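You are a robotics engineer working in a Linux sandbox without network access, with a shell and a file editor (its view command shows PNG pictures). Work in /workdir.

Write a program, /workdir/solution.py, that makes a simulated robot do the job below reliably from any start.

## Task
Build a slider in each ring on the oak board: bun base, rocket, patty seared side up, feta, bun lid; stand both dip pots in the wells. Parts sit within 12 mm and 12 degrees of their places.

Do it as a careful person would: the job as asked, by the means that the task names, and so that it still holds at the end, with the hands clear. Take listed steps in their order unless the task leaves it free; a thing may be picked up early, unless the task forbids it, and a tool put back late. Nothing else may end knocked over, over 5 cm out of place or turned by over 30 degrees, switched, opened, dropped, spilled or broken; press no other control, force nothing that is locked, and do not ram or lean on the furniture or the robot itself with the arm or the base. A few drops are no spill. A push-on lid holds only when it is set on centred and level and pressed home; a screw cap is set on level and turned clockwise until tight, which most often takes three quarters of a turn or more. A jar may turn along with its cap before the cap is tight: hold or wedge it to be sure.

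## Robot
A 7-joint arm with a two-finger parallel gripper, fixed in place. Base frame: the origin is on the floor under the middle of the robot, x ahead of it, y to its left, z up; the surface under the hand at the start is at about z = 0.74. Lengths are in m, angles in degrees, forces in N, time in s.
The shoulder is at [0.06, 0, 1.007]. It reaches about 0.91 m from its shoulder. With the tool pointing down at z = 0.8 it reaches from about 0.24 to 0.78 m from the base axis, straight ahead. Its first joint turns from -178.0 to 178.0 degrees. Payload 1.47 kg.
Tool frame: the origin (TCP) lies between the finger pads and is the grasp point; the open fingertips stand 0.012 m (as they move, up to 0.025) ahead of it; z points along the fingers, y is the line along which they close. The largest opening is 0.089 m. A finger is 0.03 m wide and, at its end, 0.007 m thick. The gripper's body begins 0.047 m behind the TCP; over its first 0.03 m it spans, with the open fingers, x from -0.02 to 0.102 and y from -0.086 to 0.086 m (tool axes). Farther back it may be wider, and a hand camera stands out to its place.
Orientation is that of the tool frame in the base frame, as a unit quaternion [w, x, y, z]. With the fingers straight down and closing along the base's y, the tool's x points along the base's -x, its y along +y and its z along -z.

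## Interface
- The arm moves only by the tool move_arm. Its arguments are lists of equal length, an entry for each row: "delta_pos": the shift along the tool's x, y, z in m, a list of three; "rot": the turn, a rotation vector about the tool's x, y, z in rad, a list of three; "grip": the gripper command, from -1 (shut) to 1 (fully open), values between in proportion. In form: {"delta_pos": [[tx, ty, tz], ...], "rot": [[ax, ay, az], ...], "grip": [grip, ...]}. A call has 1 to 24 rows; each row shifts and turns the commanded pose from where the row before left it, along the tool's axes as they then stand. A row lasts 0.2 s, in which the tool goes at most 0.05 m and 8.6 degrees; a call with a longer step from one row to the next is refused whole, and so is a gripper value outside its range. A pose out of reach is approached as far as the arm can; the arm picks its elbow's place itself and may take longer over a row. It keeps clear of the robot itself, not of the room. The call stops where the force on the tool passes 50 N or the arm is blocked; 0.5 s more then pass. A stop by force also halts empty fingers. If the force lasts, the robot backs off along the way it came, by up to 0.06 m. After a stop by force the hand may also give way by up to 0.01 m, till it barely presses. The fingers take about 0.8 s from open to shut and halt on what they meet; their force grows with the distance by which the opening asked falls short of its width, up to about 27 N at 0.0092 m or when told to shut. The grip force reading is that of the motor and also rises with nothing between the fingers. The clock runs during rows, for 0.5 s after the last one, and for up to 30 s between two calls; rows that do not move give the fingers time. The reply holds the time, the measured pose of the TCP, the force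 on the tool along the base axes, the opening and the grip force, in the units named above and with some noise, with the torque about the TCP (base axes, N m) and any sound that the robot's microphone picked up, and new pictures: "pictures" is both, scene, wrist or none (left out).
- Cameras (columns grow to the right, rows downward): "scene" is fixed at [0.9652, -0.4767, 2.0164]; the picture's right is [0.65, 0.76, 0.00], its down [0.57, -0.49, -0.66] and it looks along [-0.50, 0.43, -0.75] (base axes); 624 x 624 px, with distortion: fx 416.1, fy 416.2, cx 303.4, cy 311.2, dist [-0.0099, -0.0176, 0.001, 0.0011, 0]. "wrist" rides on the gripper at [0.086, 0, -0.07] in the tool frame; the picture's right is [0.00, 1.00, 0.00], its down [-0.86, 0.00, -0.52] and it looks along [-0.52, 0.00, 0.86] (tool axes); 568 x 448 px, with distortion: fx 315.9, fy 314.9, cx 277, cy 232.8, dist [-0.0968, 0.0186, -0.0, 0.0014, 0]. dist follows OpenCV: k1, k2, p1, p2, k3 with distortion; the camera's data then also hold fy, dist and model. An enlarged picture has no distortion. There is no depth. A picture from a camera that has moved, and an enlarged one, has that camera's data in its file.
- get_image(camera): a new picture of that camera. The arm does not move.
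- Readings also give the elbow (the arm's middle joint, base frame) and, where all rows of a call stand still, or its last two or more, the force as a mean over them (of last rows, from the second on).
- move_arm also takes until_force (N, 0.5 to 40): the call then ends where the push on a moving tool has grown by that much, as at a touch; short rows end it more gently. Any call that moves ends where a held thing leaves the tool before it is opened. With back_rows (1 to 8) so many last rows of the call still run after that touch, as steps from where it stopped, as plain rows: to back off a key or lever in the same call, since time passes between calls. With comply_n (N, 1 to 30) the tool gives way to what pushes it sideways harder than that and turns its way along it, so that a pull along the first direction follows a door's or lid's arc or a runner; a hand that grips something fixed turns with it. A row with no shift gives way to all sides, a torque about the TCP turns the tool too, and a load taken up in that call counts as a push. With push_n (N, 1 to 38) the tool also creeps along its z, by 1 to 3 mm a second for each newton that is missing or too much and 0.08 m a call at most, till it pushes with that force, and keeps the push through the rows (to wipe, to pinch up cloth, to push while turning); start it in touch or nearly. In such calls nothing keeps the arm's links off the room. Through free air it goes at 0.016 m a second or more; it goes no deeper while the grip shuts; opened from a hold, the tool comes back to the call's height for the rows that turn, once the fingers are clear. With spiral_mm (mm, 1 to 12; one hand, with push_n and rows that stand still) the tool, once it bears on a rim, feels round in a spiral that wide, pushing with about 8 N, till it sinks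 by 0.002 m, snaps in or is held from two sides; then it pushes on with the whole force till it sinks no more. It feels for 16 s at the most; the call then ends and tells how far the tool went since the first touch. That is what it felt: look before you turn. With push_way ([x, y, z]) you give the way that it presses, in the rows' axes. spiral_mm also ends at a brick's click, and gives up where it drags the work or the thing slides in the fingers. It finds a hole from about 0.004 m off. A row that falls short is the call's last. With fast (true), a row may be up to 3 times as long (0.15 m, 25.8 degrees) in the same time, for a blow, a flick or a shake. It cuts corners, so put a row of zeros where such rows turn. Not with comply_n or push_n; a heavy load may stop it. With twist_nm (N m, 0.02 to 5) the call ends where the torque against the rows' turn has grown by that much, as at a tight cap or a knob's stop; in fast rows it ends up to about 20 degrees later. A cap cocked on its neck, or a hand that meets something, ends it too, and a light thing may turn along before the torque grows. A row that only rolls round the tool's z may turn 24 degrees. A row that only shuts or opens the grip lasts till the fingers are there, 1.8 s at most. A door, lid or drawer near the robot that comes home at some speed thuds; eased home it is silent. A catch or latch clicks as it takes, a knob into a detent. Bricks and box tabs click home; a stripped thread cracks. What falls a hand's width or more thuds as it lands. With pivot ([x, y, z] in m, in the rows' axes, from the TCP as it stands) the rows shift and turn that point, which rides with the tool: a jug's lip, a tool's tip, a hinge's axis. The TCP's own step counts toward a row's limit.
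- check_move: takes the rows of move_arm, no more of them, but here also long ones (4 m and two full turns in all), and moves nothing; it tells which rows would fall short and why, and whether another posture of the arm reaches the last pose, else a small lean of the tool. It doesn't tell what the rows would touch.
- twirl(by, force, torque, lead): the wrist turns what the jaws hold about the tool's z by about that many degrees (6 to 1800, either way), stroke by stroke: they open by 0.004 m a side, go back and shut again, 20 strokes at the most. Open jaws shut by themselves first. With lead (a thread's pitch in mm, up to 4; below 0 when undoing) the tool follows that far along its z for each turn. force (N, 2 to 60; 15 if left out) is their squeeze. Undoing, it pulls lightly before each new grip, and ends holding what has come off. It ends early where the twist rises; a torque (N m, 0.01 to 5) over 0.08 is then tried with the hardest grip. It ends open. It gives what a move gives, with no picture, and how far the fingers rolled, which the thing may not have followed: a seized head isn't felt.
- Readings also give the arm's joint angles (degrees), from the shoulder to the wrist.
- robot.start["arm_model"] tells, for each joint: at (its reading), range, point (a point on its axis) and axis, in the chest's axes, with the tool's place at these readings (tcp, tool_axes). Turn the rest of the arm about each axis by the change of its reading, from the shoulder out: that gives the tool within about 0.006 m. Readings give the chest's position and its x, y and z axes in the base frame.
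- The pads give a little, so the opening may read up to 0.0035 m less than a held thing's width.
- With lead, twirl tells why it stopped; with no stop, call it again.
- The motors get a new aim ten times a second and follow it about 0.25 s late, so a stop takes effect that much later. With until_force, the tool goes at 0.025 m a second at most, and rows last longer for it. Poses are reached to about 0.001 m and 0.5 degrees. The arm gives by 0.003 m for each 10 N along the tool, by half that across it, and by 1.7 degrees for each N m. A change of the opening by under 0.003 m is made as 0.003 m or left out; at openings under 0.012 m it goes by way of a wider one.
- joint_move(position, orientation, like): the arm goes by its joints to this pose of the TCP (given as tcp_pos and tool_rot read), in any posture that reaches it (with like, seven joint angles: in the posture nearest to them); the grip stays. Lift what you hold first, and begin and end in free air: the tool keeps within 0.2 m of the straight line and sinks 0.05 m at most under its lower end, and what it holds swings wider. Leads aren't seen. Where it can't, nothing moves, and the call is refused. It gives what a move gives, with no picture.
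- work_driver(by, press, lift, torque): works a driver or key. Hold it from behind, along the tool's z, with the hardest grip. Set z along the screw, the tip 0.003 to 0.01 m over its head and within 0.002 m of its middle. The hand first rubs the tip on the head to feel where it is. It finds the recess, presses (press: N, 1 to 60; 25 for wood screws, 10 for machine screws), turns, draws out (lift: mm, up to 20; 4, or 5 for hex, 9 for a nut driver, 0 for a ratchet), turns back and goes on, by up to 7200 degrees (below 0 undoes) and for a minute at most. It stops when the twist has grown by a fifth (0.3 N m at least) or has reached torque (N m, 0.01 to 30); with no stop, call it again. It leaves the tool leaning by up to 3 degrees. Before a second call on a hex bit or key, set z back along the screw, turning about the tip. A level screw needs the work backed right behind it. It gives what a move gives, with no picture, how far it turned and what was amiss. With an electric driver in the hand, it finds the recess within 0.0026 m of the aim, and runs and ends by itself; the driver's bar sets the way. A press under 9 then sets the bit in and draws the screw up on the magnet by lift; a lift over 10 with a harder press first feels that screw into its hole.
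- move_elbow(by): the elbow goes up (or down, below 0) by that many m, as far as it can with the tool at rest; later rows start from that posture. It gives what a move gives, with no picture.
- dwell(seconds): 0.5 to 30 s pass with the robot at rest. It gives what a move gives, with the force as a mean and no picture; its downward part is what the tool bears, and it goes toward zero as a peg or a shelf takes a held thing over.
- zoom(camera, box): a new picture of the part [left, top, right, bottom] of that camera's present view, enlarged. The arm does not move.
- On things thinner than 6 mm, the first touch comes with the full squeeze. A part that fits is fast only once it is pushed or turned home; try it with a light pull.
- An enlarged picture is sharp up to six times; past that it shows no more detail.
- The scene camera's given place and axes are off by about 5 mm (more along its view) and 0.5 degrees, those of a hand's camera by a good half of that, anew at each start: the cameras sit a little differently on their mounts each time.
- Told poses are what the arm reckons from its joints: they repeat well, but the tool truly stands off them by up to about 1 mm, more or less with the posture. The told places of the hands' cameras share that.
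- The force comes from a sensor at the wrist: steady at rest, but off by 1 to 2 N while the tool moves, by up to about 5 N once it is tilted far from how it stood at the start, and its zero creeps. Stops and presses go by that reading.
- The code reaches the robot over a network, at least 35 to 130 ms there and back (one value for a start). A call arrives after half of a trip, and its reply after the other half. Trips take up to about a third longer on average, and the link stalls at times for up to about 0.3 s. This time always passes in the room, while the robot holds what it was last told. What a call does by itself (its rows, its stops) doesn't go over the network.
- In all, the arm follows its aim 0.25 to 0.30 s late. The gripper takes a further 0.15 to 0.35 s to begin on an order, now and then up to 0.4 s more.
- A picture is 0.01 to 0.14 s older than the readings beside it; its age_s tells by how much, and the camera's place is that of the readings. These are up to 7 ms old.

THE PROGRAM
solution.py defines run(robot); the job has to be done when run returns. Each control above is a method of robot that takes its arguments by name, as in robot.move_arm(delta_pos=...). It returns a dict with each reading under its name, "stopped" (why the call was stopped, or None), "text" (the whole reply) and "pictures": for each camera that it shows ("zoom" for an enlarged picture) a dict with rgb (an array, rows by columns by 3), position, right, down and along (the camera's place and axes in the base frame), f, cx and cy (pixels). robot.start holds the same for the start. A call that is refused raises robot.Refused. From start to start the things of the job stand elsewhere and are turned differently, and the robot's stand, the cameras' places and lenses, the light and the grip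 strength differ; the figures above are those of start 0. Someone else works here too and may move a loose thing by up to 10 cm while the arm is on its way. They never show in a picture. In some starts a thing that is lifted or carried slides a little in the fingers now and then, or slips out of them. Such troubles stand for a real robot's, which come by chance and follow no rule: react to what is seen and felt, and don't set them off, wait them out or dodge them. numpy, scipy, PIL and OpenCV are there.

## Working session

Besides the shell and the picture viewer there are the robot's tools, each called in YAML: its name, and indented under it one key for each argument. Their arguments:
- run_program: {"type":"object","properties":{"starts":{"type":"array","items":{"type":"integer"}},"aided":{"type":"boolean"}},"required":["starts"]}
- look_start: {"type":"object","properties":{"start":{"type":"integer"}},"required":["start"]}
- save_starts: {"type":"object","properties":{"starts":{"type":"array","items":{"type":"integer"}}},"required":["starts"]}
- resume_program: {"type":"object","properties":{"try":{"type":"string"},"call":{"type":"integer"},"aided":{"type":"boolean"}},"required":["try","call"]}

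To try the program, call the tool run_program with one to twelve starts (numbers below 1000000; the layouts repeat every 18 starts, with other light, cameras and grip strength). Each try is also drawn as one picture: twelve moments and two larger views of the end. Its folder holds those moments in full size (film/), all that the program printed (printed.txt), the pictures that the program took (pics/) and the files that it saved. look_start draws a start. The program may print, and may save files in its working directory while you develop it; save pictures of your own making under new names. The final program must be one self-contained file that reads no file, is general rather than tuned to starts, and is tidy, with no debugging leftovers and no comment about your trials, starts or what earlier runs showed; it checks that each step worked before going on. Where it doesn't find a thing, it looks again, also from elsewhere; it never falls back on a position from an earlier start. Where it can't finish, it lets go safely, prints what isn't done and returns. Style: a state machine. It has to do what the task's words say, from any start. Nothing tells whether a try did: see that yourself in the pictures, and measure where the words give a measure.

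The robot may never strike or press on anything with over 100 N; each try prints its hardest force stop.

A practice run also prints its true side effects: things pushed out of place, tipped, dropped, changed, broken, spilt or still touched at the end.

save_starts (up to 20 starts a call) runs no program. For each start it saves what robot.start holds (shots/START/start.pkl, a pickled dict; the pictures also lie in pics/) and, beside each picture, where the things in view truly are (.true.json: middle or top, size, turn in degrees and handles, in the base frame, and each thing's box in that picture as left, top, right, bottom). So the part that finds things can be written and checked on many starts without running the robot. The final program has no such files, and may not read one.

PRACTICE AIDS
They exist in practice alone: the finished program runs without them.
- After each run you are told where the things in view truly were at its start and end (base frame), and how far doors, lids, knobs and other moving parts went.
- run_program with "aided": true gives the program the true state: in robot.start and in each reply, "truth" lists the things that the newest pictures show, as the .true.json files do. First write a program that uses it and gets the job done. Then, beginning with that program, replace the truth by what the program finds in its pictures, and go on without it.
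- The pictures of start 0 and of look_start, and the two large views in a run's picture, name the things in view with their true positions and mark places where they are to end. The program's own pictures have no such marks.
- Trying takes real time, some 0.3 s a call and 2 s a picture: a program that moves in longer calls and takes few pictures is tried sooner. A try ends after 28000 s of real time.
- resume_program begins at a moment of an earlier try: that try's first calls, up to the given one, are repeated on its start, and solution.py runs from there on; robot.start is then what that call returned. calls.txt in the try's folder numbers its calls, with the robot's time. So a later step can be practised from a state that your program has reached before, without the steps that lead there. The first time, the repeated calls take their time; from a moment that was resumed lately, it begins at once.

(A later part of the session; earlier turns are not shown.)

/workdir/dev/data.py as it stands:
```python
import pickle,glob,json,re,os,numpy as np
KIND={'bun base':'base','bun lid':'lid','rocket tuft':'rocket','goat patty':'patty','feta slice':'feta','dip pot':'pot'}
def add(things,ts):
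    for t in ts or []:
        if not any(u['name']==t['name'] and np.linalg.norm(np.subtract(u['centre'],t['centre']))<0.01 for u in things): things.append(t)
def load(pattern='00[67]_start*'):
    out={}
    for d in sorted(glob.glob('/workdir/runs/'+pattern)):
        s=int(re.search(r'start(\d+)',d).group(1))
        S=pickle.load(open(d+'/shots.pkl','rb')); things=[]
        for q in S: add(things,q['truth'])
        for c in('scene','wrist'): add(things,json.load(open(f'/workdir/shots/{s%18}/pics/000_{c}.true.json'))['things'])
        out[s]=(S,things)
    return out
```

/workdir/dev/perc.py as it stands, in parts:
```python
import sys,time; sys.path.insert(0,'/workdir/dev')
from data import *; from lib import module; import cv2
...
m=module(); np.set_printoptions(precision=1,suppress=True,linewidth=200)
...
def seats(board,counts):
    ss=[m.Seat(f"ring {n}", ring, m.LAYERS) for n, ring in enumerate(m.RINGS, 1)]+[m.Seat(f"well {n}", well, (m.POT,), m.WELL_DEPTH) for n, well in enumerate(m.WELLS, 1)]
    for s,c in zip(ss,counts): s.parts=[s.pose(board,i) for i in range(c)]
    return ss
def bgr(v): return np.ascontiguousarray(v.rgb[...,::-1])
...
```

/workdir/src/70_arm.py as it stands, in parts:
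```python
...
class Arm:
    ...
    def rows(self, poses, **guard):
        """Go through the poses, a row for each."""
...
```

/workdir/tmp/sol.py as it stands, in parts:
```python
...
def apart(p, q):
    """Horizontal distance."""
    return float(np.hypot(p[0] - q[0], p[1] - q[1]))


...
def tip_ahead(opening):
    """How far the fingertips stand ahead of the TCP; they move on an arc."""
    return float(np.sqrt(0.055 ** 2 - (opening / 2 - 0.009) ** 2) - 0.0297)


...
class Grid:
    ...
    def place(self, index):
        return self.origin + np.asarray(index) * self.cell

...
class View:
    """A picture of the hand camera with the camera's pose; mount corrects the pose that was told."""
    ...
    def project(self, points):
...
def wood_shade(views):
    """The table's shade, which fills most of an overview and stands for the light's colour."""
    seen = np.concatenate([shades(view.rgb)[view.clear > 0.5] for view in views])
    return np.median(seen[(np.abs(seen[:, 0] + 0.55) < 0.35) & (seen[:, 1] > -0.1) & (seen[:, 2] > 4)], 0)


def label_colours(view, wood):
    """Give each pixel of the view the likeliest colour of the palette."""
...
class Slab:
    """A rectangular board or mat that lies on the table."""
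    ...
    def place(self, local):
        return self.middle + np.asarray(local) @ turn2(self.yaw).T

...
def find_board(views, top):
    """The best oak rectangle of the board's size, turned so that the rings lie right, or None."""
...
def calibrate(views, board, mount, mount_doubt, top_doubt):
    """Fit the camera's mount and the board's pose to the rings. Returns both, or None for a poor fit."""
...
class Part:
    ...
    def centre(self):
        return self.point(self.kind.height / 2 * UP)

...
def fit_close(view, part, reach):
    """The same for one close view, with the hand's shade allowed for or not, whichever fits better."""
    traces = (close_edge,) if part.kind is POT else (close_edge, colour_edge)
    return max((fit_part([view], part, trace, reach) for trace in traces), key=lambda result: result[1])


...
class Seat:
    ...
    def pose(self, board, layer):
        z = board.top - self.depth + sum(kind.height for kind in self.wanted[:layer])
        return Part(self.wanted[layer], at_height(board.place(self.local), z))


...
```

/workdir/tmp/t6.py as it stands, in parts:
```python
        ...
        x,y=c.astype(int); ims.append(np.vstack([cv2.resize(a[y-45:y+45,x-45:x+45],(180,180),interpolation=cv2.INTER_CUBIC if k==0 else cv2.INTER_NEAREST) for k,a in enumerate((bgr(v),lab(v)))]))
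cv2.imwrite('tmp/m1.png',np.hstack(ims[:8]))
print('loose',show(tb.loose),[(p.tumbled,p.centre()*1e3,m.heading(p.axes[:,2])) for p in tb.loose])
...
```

run_program:
  starts: [100,101,102,103,104,105,106,107,108,109,110,111]

```text
start 100: the program ran to its end; ended at 645 s after 347 calls; force stops 0; side effects: none; picture: runs/042_start100/film.png
truly, at the start (base frame, m): oak tasting board middle [0.495, 0.111, 0.749], turned -19.0 degrees; bun base middle [0.281, 0.451, 0.756], turned -13.0 degrees; bun base middle [0.413, 0.521, 0.748], turned -126.0 degrees; bun base middle [0.49, 0.434, 0.756], turned -176.0 degrees; rocket tuft middle [0.297, -0.06, 0.745], turned 7.0 degrees; rocket tuft middle [0.491, -0.09, 0.753], turned -115.0 degrees; rocket tuft middle [0.585, -0.111, 0.752], turned -153.0 degrees; goat patty middle [0.351, -0.194, 0.757], turned 173.0 degrees; goat patty middle [0.54, -0.303, 0.757], turned 1.0 degrees; goat patty middle [0.538, -0.21, 0.757], turned -116.0 degrees; feta slice middle [0.283, -0.206, 0.745], turned -176.0 degrees; feta slice middle [0.293, -0.306, 0.745], turned 86.0 degrees; feta slice middle [0.651, -0.248, 0.745], turned -102.0 degrees; bun lid middle [0.318, 0.347, 0.759], turned 170.0 degrees; bun lid middle [0.404, 0.347, 0.759], turned -143.0 degrees; bun lid middle [0.49, 0.347, 0.759], turned -96.0 degrees
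truly, at the end (base frame, m): oak tasting board middle [0.495, 0.111, 0.749], turned -19.0 degrees; bun base middle [0.507, 0.144, 0.766], turned -38.0 degrees; bun base middle [0.416, 0.175, 0.766], turned -148.0 degrees; bun base middle [0.594, 0.113, 0.766], turned 169.0 degrees; rocket tuft middle [0.596, 0.114, 0.779], turned 34.0 degrees; rocket tuft middle [0.414, 0.175, 0.779], turned -99.0 degrees; rocket tuft middle [0.506, 0.144, 0.779], turned -161.0 degrees; goat patty middle [0.596, 0.113, 0.793], turned -162.0 degrees; goat patty middle [0.506, 0.144, 0.793], turned 31.0 degrees; goat patty middle [0.415, 0.174, 0.793], turned -91.0 degrees; bun lid middle [0.417, 0.176, 0.823], turned 162.0 degrees; bun lid middle [0.507, 0.145, 0.823], turned -154.0 degrees; bun lid middle [0.596, 0.115, 0.823], turned -103.0 degrees; dip pot middle [0.525, 0.051, 0.767], turned 15.0 degrees; dip pot middle [0.434, 0.081, 0.767], turned 175.0 degrees
All three sliders and both pots are in place.

start 101: the program ran to its end; ended at 663 s after 367 calls; force stops 0; side effects: none; picture: runs/042_start101/film.png
truly, at the start (base frame, m): oak tasting board middle [0.503, 0.065, 0.749], turned -88.0 degrees; bun base middle [0.325, 0.488, 0.748], turned -95.0 degrees; bun base middle [0.421, 0.508, 0.748], turned -34.0 degrees; bun base middle [0.458, 0.392, 0.756], turned 85.0 degrees; rocket tuft middle [0.445, -0.145, 0.753], turned 28.0 degrees; rocket tuft middle [0.296, -0.114, 0.745], turned -71.0 degrees; rocket tuft middle [0.64, -0.116, 0.745], turned -99.0 degrees; goat patty middle [0.369, -0.327, 0.757], turned -3.0 degrees; goat patty middle [0.456, -0.235, 0.757], turned -164.0 degrees; goat patty middle [0.597, -0.235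, 0.754], turned -16.0 degrees; feta slice middle [0.28, -0.352, 0.745], turned -135.0 degrees; feta slice middle [0.271, -0.245, 0.745], turned 35.0 degrees; feta slice middle [0.538, -0.347, 0.753], turned -56.0 degrees; bun lid middle [0.316, 0.372, 0.759], turned 87.0 degrees; bun lid middle [0.404, 0.297, 0.759], turned -143.0 degrees; bun lid middle [0.49, 0.297, 0.759], turned -96.0 degrees
truly, at the end (base frame, m): oak tasting board middle [0.503, 0.065, 0.749], turned -88.0 degrees; bun base middle [0.535, 0.16, 0.766], turned -119.0 degrees; bun base middle [0.538, 0.066, 0.766], turned -60.0 degrees; bun base middle [0.543, -0.029, 0.766], turned 59.0 degrees; rocket tuft middle [0.534, 0.161, 0.779], turned 68.0 degrees; rocket tuft middle [0.54, -0.029, 0.779], turned -59.0 degrees; goat patty middle [0.54, -0.029, 0.793], turned 22.0 degrees; goat patty middle [0.534, 0.161, 0.793], turned -136.0 degrees; goat patty middle [0.537, 0.065, 0.793], turned -16.0 degrees; bun lid middle [0.535, 0.16, 0.823], turned 70.0 degrees; bun lid middle [0.54, 0.065, 0.823], turned -156.0 degrees; bun lid middle [0.542, -0.03, 0.823], turned -115.0 degrees; dip pot middle [0.454, 0.111, 0.767], turned -6.0 degrees; dip pot middle [0.459, 0.016, 0.767], turned 76.0 degrees
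A bun base has slipped out of the fingers.
All three sliders and both pots are in place.

start 102: the program ran to its end; ended at 746 s after 406 calls; force stops 0; side effects: none; picture: runs/042_start102/film.png
truly, at the start (base frame, m): oak tasting board middle [0.46, -0.02, 0.749], turned -3.0 degrees; bun base middle [0.388, 0.403, 0.748], turned -64.0 degrees; bun base middle [0.216, 0.295, 0.753], turned 140.0 degrees; bun base middle [0.423, 0.286, 0.756], turned -76.0 degrees; rocket tuft middle [0.308, -0.181, 0.745], turned -154.0 degrees; rocket tuft middle [0.467, -0.253, 0.753], turned 0.0 degrees; rocket tuft middle [0.498, -0.334, 0.753], turned 169.0 degrees; goat patty middle [0.29, -0.365, 0.757], turned 49.0 degrees; goat patty middle [0.402, -0.36, 0.757], turned -163.0 degrees; goat patty middle [0.572, -0.201, 0.749], turned 139.0 degrees; feta slice middle [0.547, -0.414, 0.75], turned -133.0 degrees; bun lid middle [0.268, 0.197, 0.759], turned 170.0 degrees; bun lid middle [0.317, 0.289, 0.759], turned -53.0 degrees; bun lid middle [0.44, 0.197, 0.759], turned -96.0 degrees; dip pot middle [0.515, 0.254, 0.766], turned -2.0 degrees; dip pot middle [0.62, 0.191, 0.758], turned 19.0 degrees
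truly, at the end (base frame, m): oak tasting board middle [0.46, -0.02, 0.749], turned -3.0 degrees; bun base middle [0.366, 0.02, 0.766], turned -91.0 degrees; bun base middle [0.46, 0.015, 0.766], turned -22.0 degrees; bun base middle [0.556, 0.01, 0.766], turned -92.0 degrees; rocket tuft middle [0.367, 0.021, 0.779], turned 15.0 degrees; rocket tuft middle [0.46, 0.015, 0.779], turned -172.0 degrees; goat patty middle [0.46, 0.015, 0.793], turned 87.0 degrees; goat patty middle [0.555, 0.01, 0.793], turned -135.0 degrees; goat patty middle [0.366, 0.021, 0.793], turned 143.0 degrees; bun lid middle [0.463, 0.015, 0.823], turned 149.0 degrees; bun lid middle [0.368, 0.021, 0.823], turned -79.0 degrees; bun lid middle [0.557, 0.01, 0.823], turned -94.0 degrees; dip pot middle [0.504, -0.069, 0.767], turned -110.0 degrees; dip pot middle [0.41, -0.063, 0.767], turned -71.0 degrees
truly, parts that move: brown carton left bottom flap turns from 90 (shut) to 0 (open) degrees: 0 at the start, 0 to 0 on the way, 0 at the end
A feta has slipped out of the fingers.
All three sliders and both pots are in place.

start 103: the program ran to its end; ended at 609 s after 326 calls; force stops 0; side effects: none; picture: runs/042_start103/film.png
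truly, at the start (base frame, m): oak tasting board middle [0.46, -0.079, 0.749], turned -89.0 degrees; bun base middle [0.318, 0.324, 0.748], turned -20.0 degrees; bun base middle [0.43, 0.328, 0.748], turned -23.0 degrees; bun base middle [0.44, 0.234, 0.756], turned -176.0 degrees; rocket tuft middle [0.23, -0.318, 0.745], turned -75.0 degrees; rocket tuft middle [0.378, -0.285, 0.753], turned 161.0 degrees; rocket tuft middle [0.615, -0.426, 0.745], turned 115.0 degrees; goat patty middle [0.328, -0.388, 0.757], turned 148.0 degrees; goat patty middle [0.414, -0.391, 0.757], turned -165.0 degrees; goat patty middle [0.662, -0.313, 0.749], turned 102.0 degrees; feta slice middle [0.236, -0.394, 0.745], turned 119.0 degrees; feta slice middle [0.278, -0.47, 0.753], turned 1.0 degrees; feta slice middle [0.497, -0.481, 0.753], turned -58.0 degrees; bun lid middle [0.234, 0.156, 0.759], turned 161.0 degrees; bun lid middle [0.354, 0.147, 0.759], turned -143.0 degrees; bun lid middle [0.44, 0.147, 0.759], turned -96.0 degrees
truly, at the end (base frame, m): oak tasting board middle [0.46, -0.079, 0.749], turned -89.0 degrees; bun base middle [0.493, 0.016, 0.766], turned -59.0 degrees; bun base middle [0.495, -0.078, 0.766], turned -65.0 degrees; bun base middle [0.494, -0.173, 0.766], turned 151.0 degrees; rocket tuft middle [0.495, -0.078, 0.779], turned -64.0 degrees; rocket tuft middle [0.499, -0.172, 0.779], turned 101.0 degrees; goat patty middle [0.496, -0.173, 0.793], turned 161.0 degrees; goat patty middle [0.496, -0.078, 0.793], turned -148.0 degrees; goat patty middle [0.493, 0.018, 0.793], turned 112.0 degrees; bun lid middle [0.496, 0.016, 0.823], turned 162.0 degrees; bun lid middle [0.495, -0.078, 0.823], turned -159.0 degrees; bun lid middle [0.498,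 -0.173, 0.823], turned -119.0 degrees; dip pot middle [0.412, -0.032, 0.767], turned -45.0 degrees; dip pot middle [0.414, -0.127, 0.767], turned -12.0 degrees
All three sliders and both pots are in place.

start 104: the program ran to its end; ended at 833 s after 477 calls; force stops 0; side effects: none; picture: runs/042_start104/film.png
truly, at the start (base frame, m): oak tasting board middle [0.542, 0.015, 0.749], turned -86.0 degrees; bun base middle [0.355, 0.384, 0.755], turned -122.0 degrees; bun base middle [0.502, 0.434, 0.748], turned -69.0 degrees; bun base middle [0.54, 0.334, 0.756], turned -176.0 degrees; rocket tuft middle [0.395, -0.215, 0.753], turned 100.0 degrees; rocket tuft middle [0.525, -0.192, 0.753], turned 152.0 degrees; rocket tuft middle [0.776, -0.164, 0.745], turned -174.0 degrees; goat patty middle [0.422, -0.289, 0.757], turned -101.0 degrees; goat patty middle [0.554, -0.349, 0.757], turned 6.0 degrees; goat patty middle [0.63, -0.292, 0.757], turned -11.0 degrees; feta slice middle [0.333, -0.409, 0.745], turned -21.0 degrees; feta slice middle [0.464, -0.393, 0.753], turned -10.0 degrees; feta slice middle [0.656, -0.389, 0.753], turned -129.0 degrees; bun lid middle [0.368, 0.247, 0.759], turned 170.0 degrees; bun lid middle [0.454, 0.247, 0.759], turned -143.0 degrees; bun lid middle [0.54, 0.247, 0.759], turned -96.0 degrees
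truly, at the end (base frame, m): oak tasting board middle [0.542, 0.015, 0.749], turned -86.0 degrees; bun base middle [0.577, 0.018, 0.766], turned 168.0 degrees; bun base middle [0.571, 0.112, 0.766], turned -81.0 degrees; bun base middle [0.581, -0.076, 0.766], turned 161.0 degrees; rocket tuft middle [0.571, 0.114, 0.779], turned 177.0 degrees; rocket tuft middle [0.583, -0.075, 0.779], turned 160.0 degrees; goat patty middle [0.578, 0.018, 0.793], turned -81.0 degrees; goat patty middle [0.584, -0.076, 0.793], turned 17.0 degrees; goat patty middle [0.572, 0.114, 0.793], turned 6.0 degrees; bun lid middle [0.573, 0.113, 0.823], turned 164.0 degrees; bun lid middle [0.578, 0.018, 0.823], turned -153.0 degrees; bun lid middle [0.583, -0.076, 0.823], turned -113.0 degrees; dip pot middle [0.493, 0.06, 0.767], turned -144.0 degrees; dip pot middle [0.498, -0.036, 0.767], turned -147.0 degrees
A patty is not where it was seen before.
A bun lid has slipped out of the fingers.
A dip pot has slipped out of the fingers.
All three sliders and both pots are in place.

start 105: the program ran to its end; ended at 691 s after 393 calls; force stops 0; side effects: none; picture: runs/042_start105/film.png
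truly, at the start (base frame, m): oak tasting board middle [0.438, 0.044, 0.749], turned 171.0 degrees; bun base middle [0.354, 0.346, 0.756], turned -66.0 degrees; bun base middle [0.257, 0.392, 0.753], turned -154.0 degrees; bun base middle [0.433, 0.385, 0.755], turned 89.0 degrees; rocket tuft middle [0.391, -0.191, 0.753], turned -146.0 degrees; rocket tuft middle [0.558, -0.12, 0.745], turned -78.0 degrees; goat patty middle [0.333, -0.274, 0.757], turned -123.0 degrees; goat patty middle [0.672, -0.231, 0.749], turned 119.0 degrees; feta slice middle [0.413, -0.294, 0.753], turned -15.0 degrees; feta slice middle [0.415, -0.396, 0.753], turned -103.0 degrees; feta slice middle [0.526, -0.351, 0.753], turned -139.0 degrees; bun lid middle [0.436, 0.46, 0.751], turned -77.0 degrees; bun lid middle [0.354, 0.247, 0.759], turned -143.0 degrees; bun lid middle [0.44, 0.247, 0.759], turned -96.0 degrees; dip pot middle [0.579, 0.38, 0.763], turned 146.0 degrees; dip pot middle [0.565, 0.288, 0.766], turned -53.0 degrees
truly, at the end (base frame, m): oak tasting board middle [0.438, 0.044, 0.749], turned 171.0 degrees; bun base middle [0.338, 0.024, 0.766], turned 137.0 degrees; bun base middle [0.432, 0.011, 0.766], turned 27.0 degrees; rocket tuft middle [0.431, 0.01, 0.779], turned -155.0 degrees; rocket tuft middle [0.337, 0.024, 0.779], turned -81.0 degrees; goat patty middle [0.433, 0.01, 0.793], turned -106.0 degrees; goat patty middle [0.338, 0.025, 0.793], turned 124.0 degrees; bun lid middle [0.338, 0.024, 0.823], turned -103.0 degrees; bun lid middle [0.433, 0.01, 0.823], turned -162.0 degrees; bun lid middle [0.527, -0.005, 0.823], turned -111.0 degrees; dip pot middle [0.492, 0.084, 0.767], turned -168.0 degrees; dip pot middle [0.398, 0.098, 0.767],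 turned 13.0 degrees
truly, parts that move: brown carton left bottom flap turns from 90 (shut) to 0 (open) degrees: 0 at the start, 0 to 0 on the way, 0 at the end
All three sliders and both pots are in place.

start 106: the program ran to its end; ended at 809 s after 435 calls; force stops 0; side effects: none; picture: runs/042_start106/film.png
truly, at the start (base frame, m): oak tasting board middle [0.54, 0.019, 0.749], turned -84.0 degrees; bun base middle [0.368, 0.334, 0.756], turned 90.0 degrees; bun base middle [0.443, 0.369, 0.756], turned 9.0 degrees; bun base middle [0.36, 0.415, 0.748], turned 39.0 degrees; rocket tuft middle [0.385, -0.185, 0.751], turned 94.0 degrees; rocket tuft middle [0.501, -0.21, 0.753], turned 126.0 degrees; rocket tuft middle [0.591, -0.273, 0.753], turned 51.0 degrees; goat patty middle [0.328, -0.398, 0.749], turned 101.0 degrees; goat patty middle [0.422, -0.323, 0.757], turned -76.0 degrees; goat patty middle [0.752, -0.121, 0.749], turned 75.0 degrees; feta slice middle [0.459, -0.409, 0.753], turned 84.0 degrees; feta slice middle [0.593, -0.357, 0.753], turned 169.0 degrees; feta slice middle [0.506, -0.327, 0.753], turned 0.0 degrees; bun lid middle [0.433, 0.252, 0.759], turned 169.0 degrees; bun lid middle [0.539, 0.385, 0.758], turned 5.0 degrees; bun lid middle [0.522, 0.286, 0.759], turned -170.0 degrees
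truly, at the end (base frame, m): oak tasting board middle [0.54, 0.019, 0.749], turned -84.0 degrees; bun base middle [0.584, -0.073, 0.766], turned 57.0 degrees; bun base middle [0.567, 0.117, 0.766], turned -12.0 degrees; rocket tuft middle [0.565, 0.116, 0.779], turned 144.0 degrees; goat patty middle [0.583, -0.072, 0.793], turned 130.0 degrees; goat patty middle [0.564, 0.116, 0.793], turned 77.0 degrees; bun lid middle [0.585, -0.072, 0.823], turned 147.0 degrees; bun lid middle [0.564, 0.116, 0.823], turned -49.0 degrees; bun lid middle [0.575, 0.021, 0.823], turned -179.0 degrees; dip pot middle [0.488, 0.062, 0.767], turned 162.0 degrees; dip pot middle [0.498, -0.034, 0.767], turned 16.0 degrees
A feta has slipped out of the fingers.
All three sliders and both pots are in place.

start 107: the program ran to its end; ended at 673 s after 359 calls; force stops 0; side effects: none; picture: runs/042_start107/film.png
truly, at the start (base frame, m): oak tasting board middle [0.594, 0.123, 0.749], turned -88.0 degrees; bun base middle [0.391, 0.464, 0.756], turned -105.0 degrees; bun base middle [0.542, 0.557, 0.748], turned -154.0 degrees; bun base middle [0.59, 0.434, 0.756], turned -176.0 degrees; rocket tuft middle [0.437, -0.119, 0.753], turned -35.0 degrees; rocket tuft middle [0.611, -0.09, 0.753], turned 11.0 degrees; rocket tuft middle [0.758, -0.05, 0.745], turned -121.0 degrees; goat patty middle [0.466, -0.21, 0.757], turned 150.0 degrees; goat patty middle [0.552, -0.21, 0.757], turned -163.0 degrees; goat patty middle [0.81, -0.199, 0.749], turned -138.0 degrees; feta slice middle [0.466, -0.297, 0.753], turned -150.0 degrees; feta slice middle [0.552, -0.297, 0.753], turned -103.0 degrees; feta slice middle [0.621, -0.292, 0.753], turned 119.0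 degrees; bun lid middle [0.382, 0.381, 0.759], turned 154.0 degrees; bun lid middle [0.504, 0.347, 0.759], turned -143.0 degrees; bun lid middle [0.59, 0.347, 0.759], turned -96.0 degrees
truly, at the end (base frame, m): oak tasting board middle [0.594, 0.123, 0.749], turned -88.0 degrees; bun base middle [0.629, 0.123, 0.766], turned -128.0 degrees; bun base middle [0.626, 0.219, 0.766], turned -171.0 degrees; bun base middle [0.633, 0.029, 0.766], turned 168.0 degrees; rocket tuft middle [0.631, 0.03, 0.779], turned -33.0 degrees; rocket tuft middle [0.625, 0.219, 0.779], turned 21.0 degrees; rocket tuft middle [0.629, 0.124, 0.779], turned -114.0 degrees; goat patty middle [0.627, 0.125, 0.793], turned 170.0 degrees; goat patty middle [0.625, 0.219, 0.793], turned -139.0 degrees; bun lid middle [0.627, 0.218, 0.823], turned 155.0 degrees; bun lid middle [0.629, 0.124, 0.823], turned -120.0 degrees; bun lid middle [0.634, 0.029, 0.823], turned -107.0 degrees; dip pot middle [0.548, 0.074, 0.767], turned 121.0 degrees; dip pot middle [0.546, 0.169, 0.767], turned 113.0 degrees; filling board middle [0.552, -0.21, 0.744], turned -90.0 degrees
A bun lid is not where it was seen before.
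All three sliders and both pots are in place.

start 108: the program ran to its end; ended at 723 s after 403 calls; force stops 0; side effects: none; picture: runs/042_start108/film.png
truly, at the start (base frame, m): oak tasting board middle [0.545, 0.02, 0.749], turned -89.0 degrees; bun base middle [0.334, 0.337, 0.756], turned 170.0 degrees; bun base middle [0.422, 0.347, 0.756], turned -83.0 degrees; bun base middle [0.503, 0.459, 0.748], turned -90.0 degrees; rocket tuft middle [0.384, -0.185, 0.753], turned -33.0 degrees; rocket tuft middle [0.467, -0.217, 0.753], turned -23.0 degrees; rocket tuft middle [0.781, -0.235, 0.745], turned -130.0 degrees; goat patty middle [0.327, -0.301, 0.749], turned -64.0 degrees; goat patty middle [0.502, -0.31, 0.757], turned -163.0 degrees; goat patty middle [0.693, -0.186, 0.749], turned 19.0 degrees; feta slice middle [0.423, -0.34, 0.753], turned 79.0 degrees; feta slice middle [0.33, -0.406, 0.745], turned 66.0 degrees; feta slice middle [0.615, -0.408, 0.753], turned 63.0 degrees; bun lid middle [0.368, 0.247, 0.759], turned 170.0 degrees; bun lid middle [0.336, 0.427, 0.751], turned -28.0 degrees; bun lid middle [0.523, 0.373, 0.759], turned -138.0 degrees
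truly, at the end (base frame, m): oak tasting board middle [0.545, 0.02, 0.749], turned -89.0 degrees; bun base middle [0.578, 0.02, 0.766], turned 141.0 degrees; bun base middle [0.58, -0.075, 0.766], turned -116.0 degrees; bun base middle [0.577, 0.115, 0.766], turned -108.0 degrees; rocket tuft middle [0.579, 0.116, 0.779], turned 4.0 degrees; goat patty middle [0.582, -0.074, 0.793], turned -63.0 degrees; goat patty middle [0.58, 0.021, 0.793], turned -146.0 degrees; goat patty middle [0.577, 0.115, 0.793], turned 28.0 degrees; bun lid middle [0.583, -0.073, 0.823], turned 144.0 degrees; bun lid middle [0.577, 0.116, 0.823], turned -64.0 degrees; bun lid middle [0.579, 0.021, 0.823], turned -154.0 degrees; dip pot middle [0.499, -0.029, 0.767], turned -119.0 degrees; dip pot middle [0.497, 0.066, 0.767], turned -166.0 degrees
A bun base is not where it was seen before.
A feta has slipped out of the fingers.
All three sliders and both pots are in place.

start 109: the program ran to its end; ended at 714 s after 403 calls; force stops 0; side effects: none; picture: runs/042_start109/film.png
truly, at the start (base frame, m): oak tasting board middle [0.456, 0.154, 0.749], turned 170.0 degrees; bun base middle [0.249, 0.405, 0.756], turned 0.0 degrees; bun base middle [0.214, 0.489, 0.753], turned -27.0 degrees; bun base middle [0.44, 0.434, 0.756], turned -176.0 degrees; rocket tuft middle [0.279, -0.087, 0.753], turned 43.0 degrees; rocket tuft middle [0.395, -0.099, 0.753], turned -95.0 degrees; rocket tuft middle [0.488, -0.123, 0.753], turned -176.0 degrees; goat patty middle [0.316, -0.21, 0.757], turned 150.0 degrees; goat patty middle [0.45, -0.195, 0.757], turned 80.0 degrees; goat patty middle [0.63, -0.146, 0.749], turned -34.0 degrees; feta slice middle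 [0.316, -0.297, 0.753], turned -150.0 degrees; feta slice middle [0.228, -0.211, 0.745], turned 51.0 degrees; feta slice middle [0.488, -0.297, 0.753], turned -56.0 degrees; bun lid middle [0.3, 0.56, 0.751], turned -99.0 degrees; bun lid middle [0.354, 0.347, 0.759], turned -143.0 degrees; bun lid middle [0.44, 0.347, 0.759], turned -96.0 degrees
truly, at the end (base frame, m): oak tasting board middle [0.369, 0.136, 0.749], turned 169.0 degrees; bun base middle [0.454, 0.083, 0.766], turned -34.0 degrees; bun base middle [0.361, 0.1, 0.766], turned -128.0 degrees; bun base middle [0.267, 0.119, 0.766], turned -176.0 degrees; rocket tuft middle [0.455, 0.085, 0.779], turned 58.0 degrees; rocket tuft middle [0.267, 0.118, 0.779], turned -68.0 degrees; rocket tuft middle [0.362, 0.101, 0.779], turned -171.0 degrees; goat patty middle [0.454, 0.083, 0.793], turned -177.0 degrees; goat patty middle [0.268, 0.119, 0.793], turned 114.0 degrees; goat patty middle [0.363, 0.102, 0.793], turned -20.0 degrees; feta slice middle [0.27, 0.118, 0.807], turned -91.0 degrees; bun lid middle [0.362, 0.101, 0.823], turned -126.0 degrees; bun lid middle [0.455, 0.084, 0.823], turned -162.0 degrees; bun lid middle [0.269, 0.12, 0.823], turned -98.0 degrees; dip pot middle [0.424, 0.172, 0.767], turned 84.0 degrees; dip pot middle [0.33, 0.19, 0.767], turned 175.0 degrees
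The board is not where it was.
All three sliders and both pots are in place.

start 110: the program ran to its end; ended at 658 s after 355 calls; force stops 0; side effects: none; picture: runs/042_start110/film.png
truly, at the start (base frame, m): oak tasting board middle [0.584, 0.071, 0.749], turned -99.0 degrees; bun base middle [0.393, 0.425, 0.756], turned 45.0 degrees; bun base middle [0.476, 0.462, 0.748], turned -85.0 degrees; bun base middle [0.587, 0.463, 0.748], turned -117.0 degrees; rocket tuft middle [0.385, -0.17, 0.745], turned -123.0 degrees; rocket tuft middle [0.429, -0.084, 0.745], turned 72.0 degrees; rocket tuft middle [0.658, -0.14, 0.753], turned 14.0 degrees; goat patty middle [0.467, -0.244, 0.757], turned 110.0 degrees; goat patty middle [0.552, -0.26, 0.757], turned -163.0 degrees; goat patty middle [0.749, -0.156, 0.749], turned -101.0 degrees; feta slice middle [0.395, -0.351, 0.745], turned 151.0 degrees; feta slice middle [0.552, -0.347, 0.753], turned -103.0 degrees; feta slice middle [0.669, -0.324, 0.753], turned -178.0 degrees; bun lid middle [0.416, 0.298, 0.759], turned 171.0 degrees; bun lid middle [0.502, 0.3, 0.759], turned -142.0 degrees; bun lid middle [0.582, 0.34, 0.759], turned -91.0 degrees
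truly, at the end (base frame, m): oak tasting board middle [0.584, 0.071, 0.749], turned -99.0 degrees; bun base middle [0.619, 0.065, 0.766], turned 18.0 degrees; bun base middle [0.632, 0.159, 0.766], turned -97.0 degrees; rocket tuft middle [0.632, 0.157, 0.779], turned 51.0 degrees; rocket tuft middle [0.618, 0.065, 0.779], turned 24.0 degrees; goat patty middle [0.602, -0.027, 0.793], turned 118.0 degrees; goat patty middle [0.618, 0.066, 0.793], turned -148.0 degrees; goat patty middle [0.634, 0.159, 0.793], turned -83.0 degrees; bun lid middle [0.635, 0.16, 0.823], turned 168.0 degrees; bun lid middle [0.604, -0.028, 0.823], turned -159.0 degrees; bun lid middle [0.62, 0.066, 0.823], turned -98.0 degrees; dip pot middle [0.531, 0.032, 0.767], turned -2.0 degrees; dip pot middle [0.545, 0.126, 0.767], turned -46.0 degrees
A bun base is not where it was seen before.
All three sliders and both pots are in place.

start 111: the program ran to its end; ended at 657 s after 334 calls; force stops 0; side effects: none; picture: runs/042_start111/film.png
truly, at the start (base frame, m): oak tasting board middle [0.449, 0.01, 0.749], turned -89.0 degrees; bun base middle [0.217, 0.347, 0.754], turned 105.0 degrees; bun base middle [0.415, 0.451, 0.748], turned 175.0 degrees; bun base middle [0.44, 0.334, 0.756], turned -176.0 degrees; rocket tuft middle [0.251, -0.175, 0.749], turned -29.0 degrees; rocket tuft middle [0.395, -0.209, 0.753], turned 71.0 degrees; rocket tuft middle [0.671, -0.142, 0.745], turned -10.0 degrees; goat patty middle [0.262, -0.296, 0.754], turned 27.0 degrees; goat patty middle [0.475, -0.375, 0.757], turned 167.0 degrees; goat patty middle [0.496, -0.211, 0.757], turned -101.0 degrees; feta slice middle [0.226, -0.398, 0.745], turned -156.0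 degrees; feta slice middle [0.402, -0.397, 0.753], turned -103.0 degrees; feta slice middle [0.548, -0.403, 0.75], turned -100.0 degrees; bun lid middle [0.301, 0.403, 0.755], turned -179.0 degrees; bun lid middle [0.353, 0.326, 0.759], turned -61.0 degrees; bun lid middle [0.44, 0.247, 0.759], turned -96.0 degrees
truly, at the end (base frame, m): oak tasting board middle [0.449, 0.01, 0.749], turned -89.0 degrees; bun base middle [0.483, 0.009, 0.766], turned -51.0 degrees; bun base middle [0.483, 0.105, 0.766], turned 158.0 degrees; bun base middle [0.487, -0.085, 0.766], turned 150.0 degrees; rocket tuft middle [0.487, -0.084, 0.779], turned -147.0 degrees; rocket tuft middle [0.484, 0.105, 0.779], turned 99.0 degrees; goat patty middle [0.486, -0.085, 0.793], turned 178.0 degrees; goat patty middle [0.482, 0.105, 0.793], turned -81.0 degrees; bun lid middle [0.48, 0.104, 0.823], turned 126.0 degrees; bun lid middle [0.486, 0.011, 0.823], turned -87.0 degrees; bun lid middle [0.489, -0.086, 0.823], turned -121.0 degrees; dip pot middle [0.404, -0.038, 0.767], turned 120.0 degrees; dip pot middle [0.401, 0.056, 0.767], turned 152.0 degrees
All three sliders and both pots are in place.
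```

```bash
cd /workdir; ls runs/042_start100 runs/042_start100/film; ls runs/042_start100/pics | tail -8; ls runs/042_start100/pics | wc -l
```

```text
runs/042_start100:
calls.txt
film
film.png
pics
printed.txt
solution.py

runs/042_start100/film:
00_0s.png
01_24s.png
02_71s.png
03_97s.png
04_124s.png
05_155s.png
06_208s.png
07_258s.png
08_326s.png
09_406s.png
10_537s.png
11_645s.png
381_wrist.json
381_wrist.png
387_wrist.json
387_wrist.png
389_wrist.json
389_wrist.png
391_wrist.json
391_wrist.png
170
```

View /workdir/runs/042_start109/film.png

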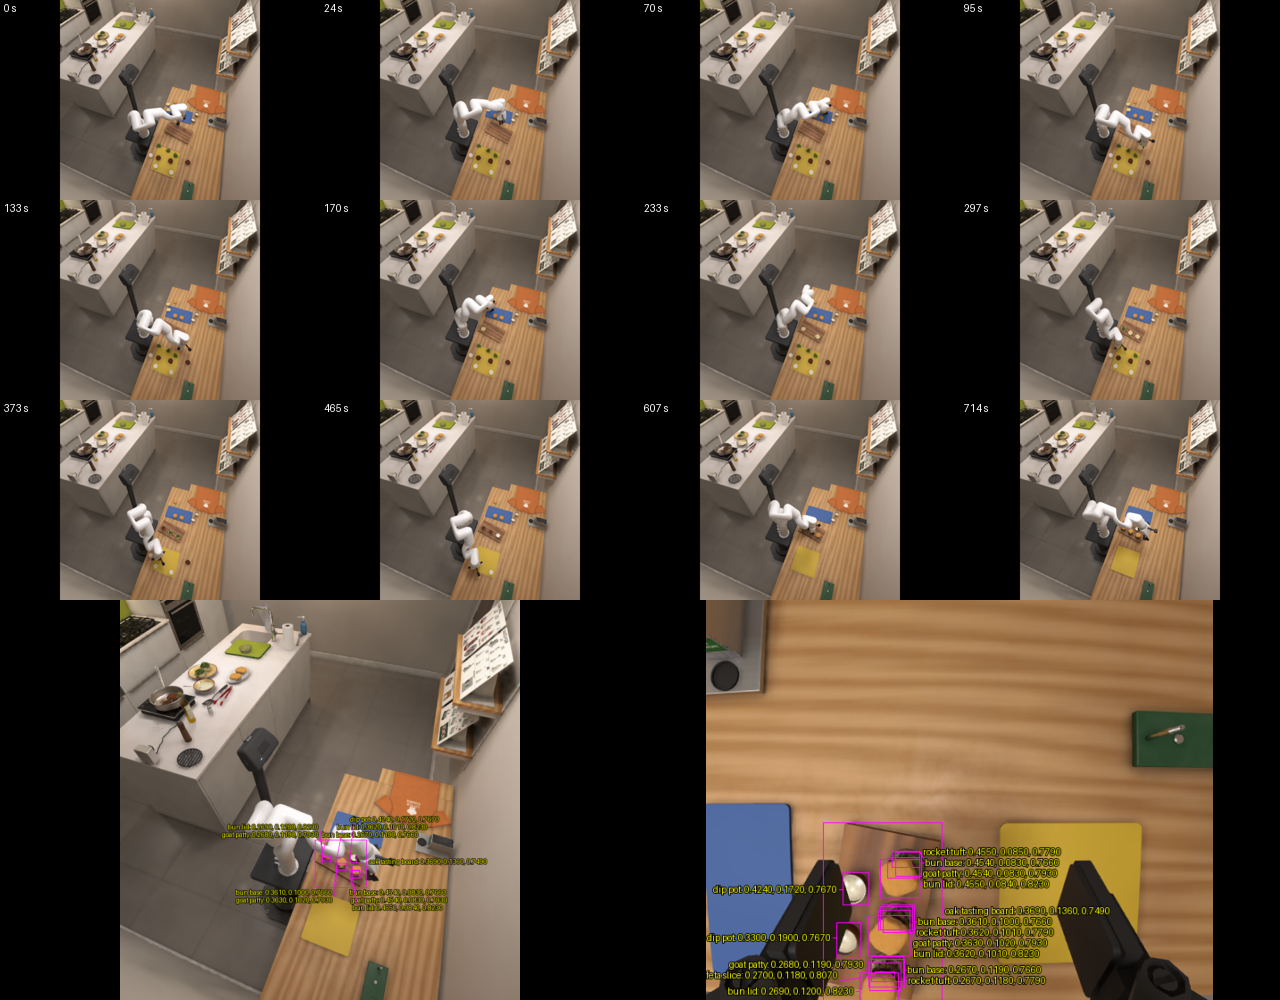

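```bash
cd /workdir && cat runs/042_start100/pics/381_wrist.json; echo; head -30 runs/042_start100/calls.txt | tr '\n' ';'; ls runs/042_start100/pics | grep png | head -20 | tr '\n' ' '; cat dev/mont.py
```

```text
{"position": [0.5508, 0.1129, 0.9459], "right": [0.9169, -0.3991, 0.0006], "down": [-0.3724, -0.8549, 0.3612], "along": [-0.1437, -0.3314, -0.9325], "f": 315.9, "cx": 277.0, "cy": 232.8, "fy": 314.9, "dist": [-0.0968, 0.0186, -0.0, 0.0014, 0], "model": "radial", "age_s": 0.039}
1 1.6 s move_arm;2 5.2 s joint_move;3 5.3 s get_image;4 7.5 s joint_move;5 7.6 s get_image;6 9.2 s joint_move;7 9.3 s get_image;8 11.5 s joint_move;9 11.6 s get_image;10 13.2 s joint_move;11 13.3 s get_image;12 15.5 s joint_move;13 15.6 s get_image;14 17.6 s joint_move;15 17.7 s get_image;16 19.5 s joint_move;17 19.6 s get_image;18 24.1 s joint_move;19 24.1 s get_image;20 27.4 s joint_move;21 27.5 s get_image;22 28.8 s move_arm;23 31.9 s joint_move;24 32.0 s get_image;25 45.4 s move_arm;26 45.5 s get_image;27 48.9 s move_arm;28 52.0 s move_arm;29 65.4 s move_arm;30 65.5 s get_image;000_scene.png 000_wrist.png 004_wrist.png 006_wrist.png 008_wrist.png 011_wrist.png 013_wrist.png 015_wrist.png 018_wrist.png 020_wrist.png 023_wrist.png 025_wrist.png 029_wrist.png 032_wrist.png 038_wrist.png 040_wrist.png 052_wrist.png 057_wrist.png 060_wrist.png 062_wrist.png import sys,cv2,numpy as np
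def mont(files,out,cols=3,scale=1.0):
    ims=[cv2.imread(f) if isinstance(f,str) else f for f in files]
    h=max(i.shape[0] for i in ims); w=max(i.shape[1] for i in ims)
    ims=[cv2.copyMakeBorder(i,0,h-i.shape[0],0,w-i.shape[1],0) for i in ims]
    while len(ims)%cols: ims.append(np.zeros_like(ims[0]))
    m=np.vstack([np.hstack(ims[i:i+cols]) for i in range(0,len(ims),cols)])
    if scale!=1: m=cv2.resize(m,None,fx=scale,fy=scale,interpolation=cv2.INTER_AREA)
    cv2.imwrite(out,m)
if __name__=='__main__':
    mont(sys.argv[3:],sys.argv[1],int(sys.argv[2]))
```

```bash
cd /workdir && cat > tmp/truth042.txt <<'EOF'
100 B .495 .111 -19|base .507 .144 .766;base .416 .175 .766;base .594 .113 .766;rocket .596 .114 .779;rocket .414 .175 .779;rocket .506 .144 .779;patty .596 .113 .793;patty .506 .144 .793;patty .415 .174 .793;lid .417 .176 .823;lid .507 .145 .823;lid .596 .115 .823;pot .525 .051 .767;pot .434 .081 .767
101 B .503 .065 -88|base .535 .16 .766;base .538 .066 .766;base .543 -.029 .766;rocket .534 .161 .779;rocket .54 -.029 .779;patty .54 -.029 .793;patty .534 .161 .793;patty .537 .065 .793;lid .535 .16 .823;lid .54 .065 .823;lid .542 -.03 .823;pot .454 .111 .767;pot .459 .016 .767
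102 B .46 -.02 -3|base .366 .02 .766;base .46 .015 .766;base .556 .01 .766;rocket .367 .021 .779;rocket .46 .015 .779;patty .46 .015 .793;patty .555 .01 .793;patty .366 .021 .793;lid .463 .015 .823;lid .368 .021 .823;lid .557 .01 .823;pot .504 -.069 .767;pot .41 -.063 .767
103 B .46 -.079 -89|base .493 .016 .766;base .495 -.078 .766;base .494 -.173 .766;rocket .495 -.078 .779;rocket .499 -.172 .779;patty .496 -.173 .793;patty .496 -.078 .793;patty .493 .018 .793;lid .496 .016 .823;lid .495 -.078 .823;lid .498 -.173 .823;pot .412 -.032 .767;pot .414 -.127 .767
104 B .542 .015 -86|base .577 .018 .766;base .571 .112 .766;base .581 -.076 .766;rocket .571 .114 .779;rocket .583 -.075 .779;patty .578 .018 .793;patty .584 -.076 .793;patty .572 .114 .793;lid .573 .113 .823;lid .578 .018 .823;lid .583 -.076 .823;pot .493 .06 .767;pot .498 -.036 .767
105 B .438 .044 171|base .338 .024 .766;base .432 .011 .766;rocket .431 .01 .779;rocket .337 .024 .779;patty .433 .01 .793;patty .338 .025 .793;lid .338 .024 .823;lid .433 .01 .823;lid .527 -.005 .823;pot .492 .084 .767;pot .398 .098 .767
106 B .54 .019 -84|base .584 -.073 .766;base .567 .117 .766;rocket .565 .116 .779;patty .583 -.072 .793;patty .564 .116 .793;lid .585 -.072 .823;lid .564 .116 .823;lid .575 .021 .823;pot .488 .062 .767;pot .498 -.034 .767
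107 B .594 .123 -88|base .629 .123 .766;base .626 .219 .766;base .633 .029 .766;rocket .631 .03 .779;rocket .625 .219 .779;rocket .629 .124 .779;patty .627 .125 .793;patty .625 .219 .793;lid .627 .218 .823;lid .629 .124 .823;lid .634 .029 .823;pot .548 .074 .767;pot .546 .169 .767
108 B .545 .02 -89|base .578 .02 .766;base .58 -.075 .766;base .577 .115 .766;rocket .579 .116 .779;patty .582 -.074 .793;patty .58 .021 .793;patty .577 .115 .793;lid .583 -.073 .823;lid .577 .116 .823;lid .579 .021 .823;pot .499 -.029 .767;pot .497 .066 .767
109 B .369 .136 169|base .454 .083 .766;base .361 .1 .766;base .267 .119 .766;rocket .455 .085 .779;rocket .267 .118 .779;rocket .362 .101 .779;patty .454 .083 .793;patty .268 .119 .793;patty .363 .102 .793;feta .27 .118 .807;lid .362 .101 .823;lid .455 .084 .823;lid .269 .12 .823;pot .424 .172 .767;pot .33 .19 .767
110 B .584 .071 -99|base .619 .065 .766;base .632 .159 .766;rocket .632 .157 .779;rocket .618 .065 .779;patty .602 -.027 .793;patty .618 .066 .793;patty .634 .159 .793;lid .635 .16 .823;lid .604 -.028 .823;lid .62 .066 .823;pot .531 .032 .767;pot .545 .126 .767
111 B .449 .01 -89|base .483 .009 .766;base .483 .105 .766;base .487 -.085 .766;rocket .487 -.084 .779;rocket .484 .105 .779;patty .486 -.085 .793;patty .482 .105 .793;lid .48 .104 .823;lid .486 .011 .823;lid .489 -.086 .823;pot .404 -.038 .767;pot .401 .056 .767
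EOF
cat > dev/verify.py <<'EOF'
import sys,glob,json; sys.path.insert(0,'/workdir/dev')
from perc import *
run=sys.argv[1]; rows=[]
def view(f,mount,w):
    j=json.load(open(f)); j['rgb']=cv2.imread(f[:-4]+'png')[...,::-1]
    ax=np.stack([j['right'],j['down'],j['along']],1); c=np.array([[0,1,0],[-.855,0,-.518],[-.518,0,.855]]).T
    R=ax@c.T; return m.View(j,(np.array(j['position'])-R@m.CAMERA_AT,R),w,mount)
for l in open('tmp/truth%s.txt'%run):
    a,b=l.strip().split('|'); n,_,x,y,yaw=a.split(); B=m.Slab(np.array([float(x),float(y)]),float(yaw),.758)
    errs=[]
    for e in b.split(';'):
        k,*p=e.split(); p=np.array(p,float); pl=B.place(m.WELLS if k=='pot' else m.RINGS)
        errs.append((np.linalg.norm(pl-p[:2],axis=1).min(),k))
    F=sorted(glob.glob('runs/%s_start%s/pics/*_wrist.json'%(run,n)))[1:]
    V=[view(f,np.zeros(6),.014) for f in F[:12]]; w=m.wood_shade(V[:5])
    for v in V: m.label_colours(v,w)
    fit=m.calibrate(V,m.find_board(V,.758),np.zeros(6),.005,.00002); mount=fit[0]
    ss=seats(B,[0]*5); best={}
    for f in F[12:]:
        v=view(f,mount,.066); tcp=v.tool[0]
        for si,s in enumerate(ss):
            for li,k in enumerate(s.wanted):
                g=s.pose(B,li); tip=tcp+v.tool[1][:,2]*m.tip_ahead(.06)
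                if m.apart(tip,g.foot)<.02 and abs(tip[2]-(g.foot[2]+k.tip_gap+m.HOVER))<.0075:
                    if v.labels is None: m.label_colours(v,w)
                    p,q=m.fit_close(v,g,.02)
                    if q>.45: best[si,li]=(v,g,m.apart(p.foot,g.foot),q)
    print(n,'truth: %d parts, worst %.1f mm %s'%(len(errs),max(errs)[0]*1e3,max(errs)[1]),'| pictures: %d of 17, worst %.1f mm'%(len(best),max(b[2] for b in best.values())*1e3),
          'feta',[round(best[s,3][2]*1e3,1) for s in range(3) if (s,3) in best])
    row=[]
    for key in [(s,l) for s in range(3) for l in range(5)]+[(3,0),(4,0)]:
        im=np.zeros((88,88,3),'u1')
        if key in best:
            v,g,*_=best[key]; c=v.project(g.centre()); im=cv2.resize(cv2.getRectSubPix(bgr(v),(150,150),tuple(map(float,c))),(88,88),interpolation=cv2.INTER_AREA)
        row.append(im)
    r=np.hstack(row); cv2.putText(r,n,(2,12),0,.45,(255,255,255),1); rows.append(r)
cv2.imwrite('tmp/m1.png',np.vstack(rows))
EOF
python3 dev/verify.py 042
```

```text
100 truth: 14 parts, worst 2.6 mm rocket | pictures: 17 of 17, worst 2.9 mm feta [1.5, 0.9, 1.9]
101 truth: 13 parts, worst 2.4 mm lid | pictures: 17 of 17, worst 2.6 mm feta [2.2, 1.3, 1.1]
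102 truth: 13 parts, worst 1.8 mm rocket | pictures: 16 of 17, worst 17.4 mm feta [0.4, 1.4]
103 truth: 13 parts, worst 2.7 mm lid | pictures: 17 of 17, worst 3.2 mm feta [1.7, 0.6, 1.0]
104 truth: 13 parts, worst 2.9 mm base | pictures: 15 of 17, worst 14.2 mm feta [3.9, 3.9]
105 truth: 11 parts, worst 1.7 mm rocket | pictures: 17 of 17, worst 4.1 mm feta [1.3, 1.6, 1.1]
106 truth: 10 parts, worst 2.1 mm base | pictures: 17 of 17, worst 6.0 mm feta [2.4, 2.3, 2.1]
107 truth: 13 parts, worst 2.1 mm patty | pictures: 16 of 17, worst 3.3 mm feta [0.3, 1.0, 1.3]
108 truth: 12 parts, worst 2.1 mm base | pictures: 16 of 17, worst 2.4 mm feta [1.4, 0.5, 1.0]
109 truth: 15 parts, worst 2.7 mm rocket | pictures: 17 of 17, worst 3.5 mm feta [1.1, 0.6, 1.2]
110 truth: 12 parts, worst 2.8 mm rocket | pictures: 17 of 17, worst 2.4 mm feta [0.8, 1.1, 0.9]
111 truth: 12 parts, worst 3.7 mm lid | pictures: 17 of 17, worst 4.7 mm feta [2.1, 1.5, 1.8]
```

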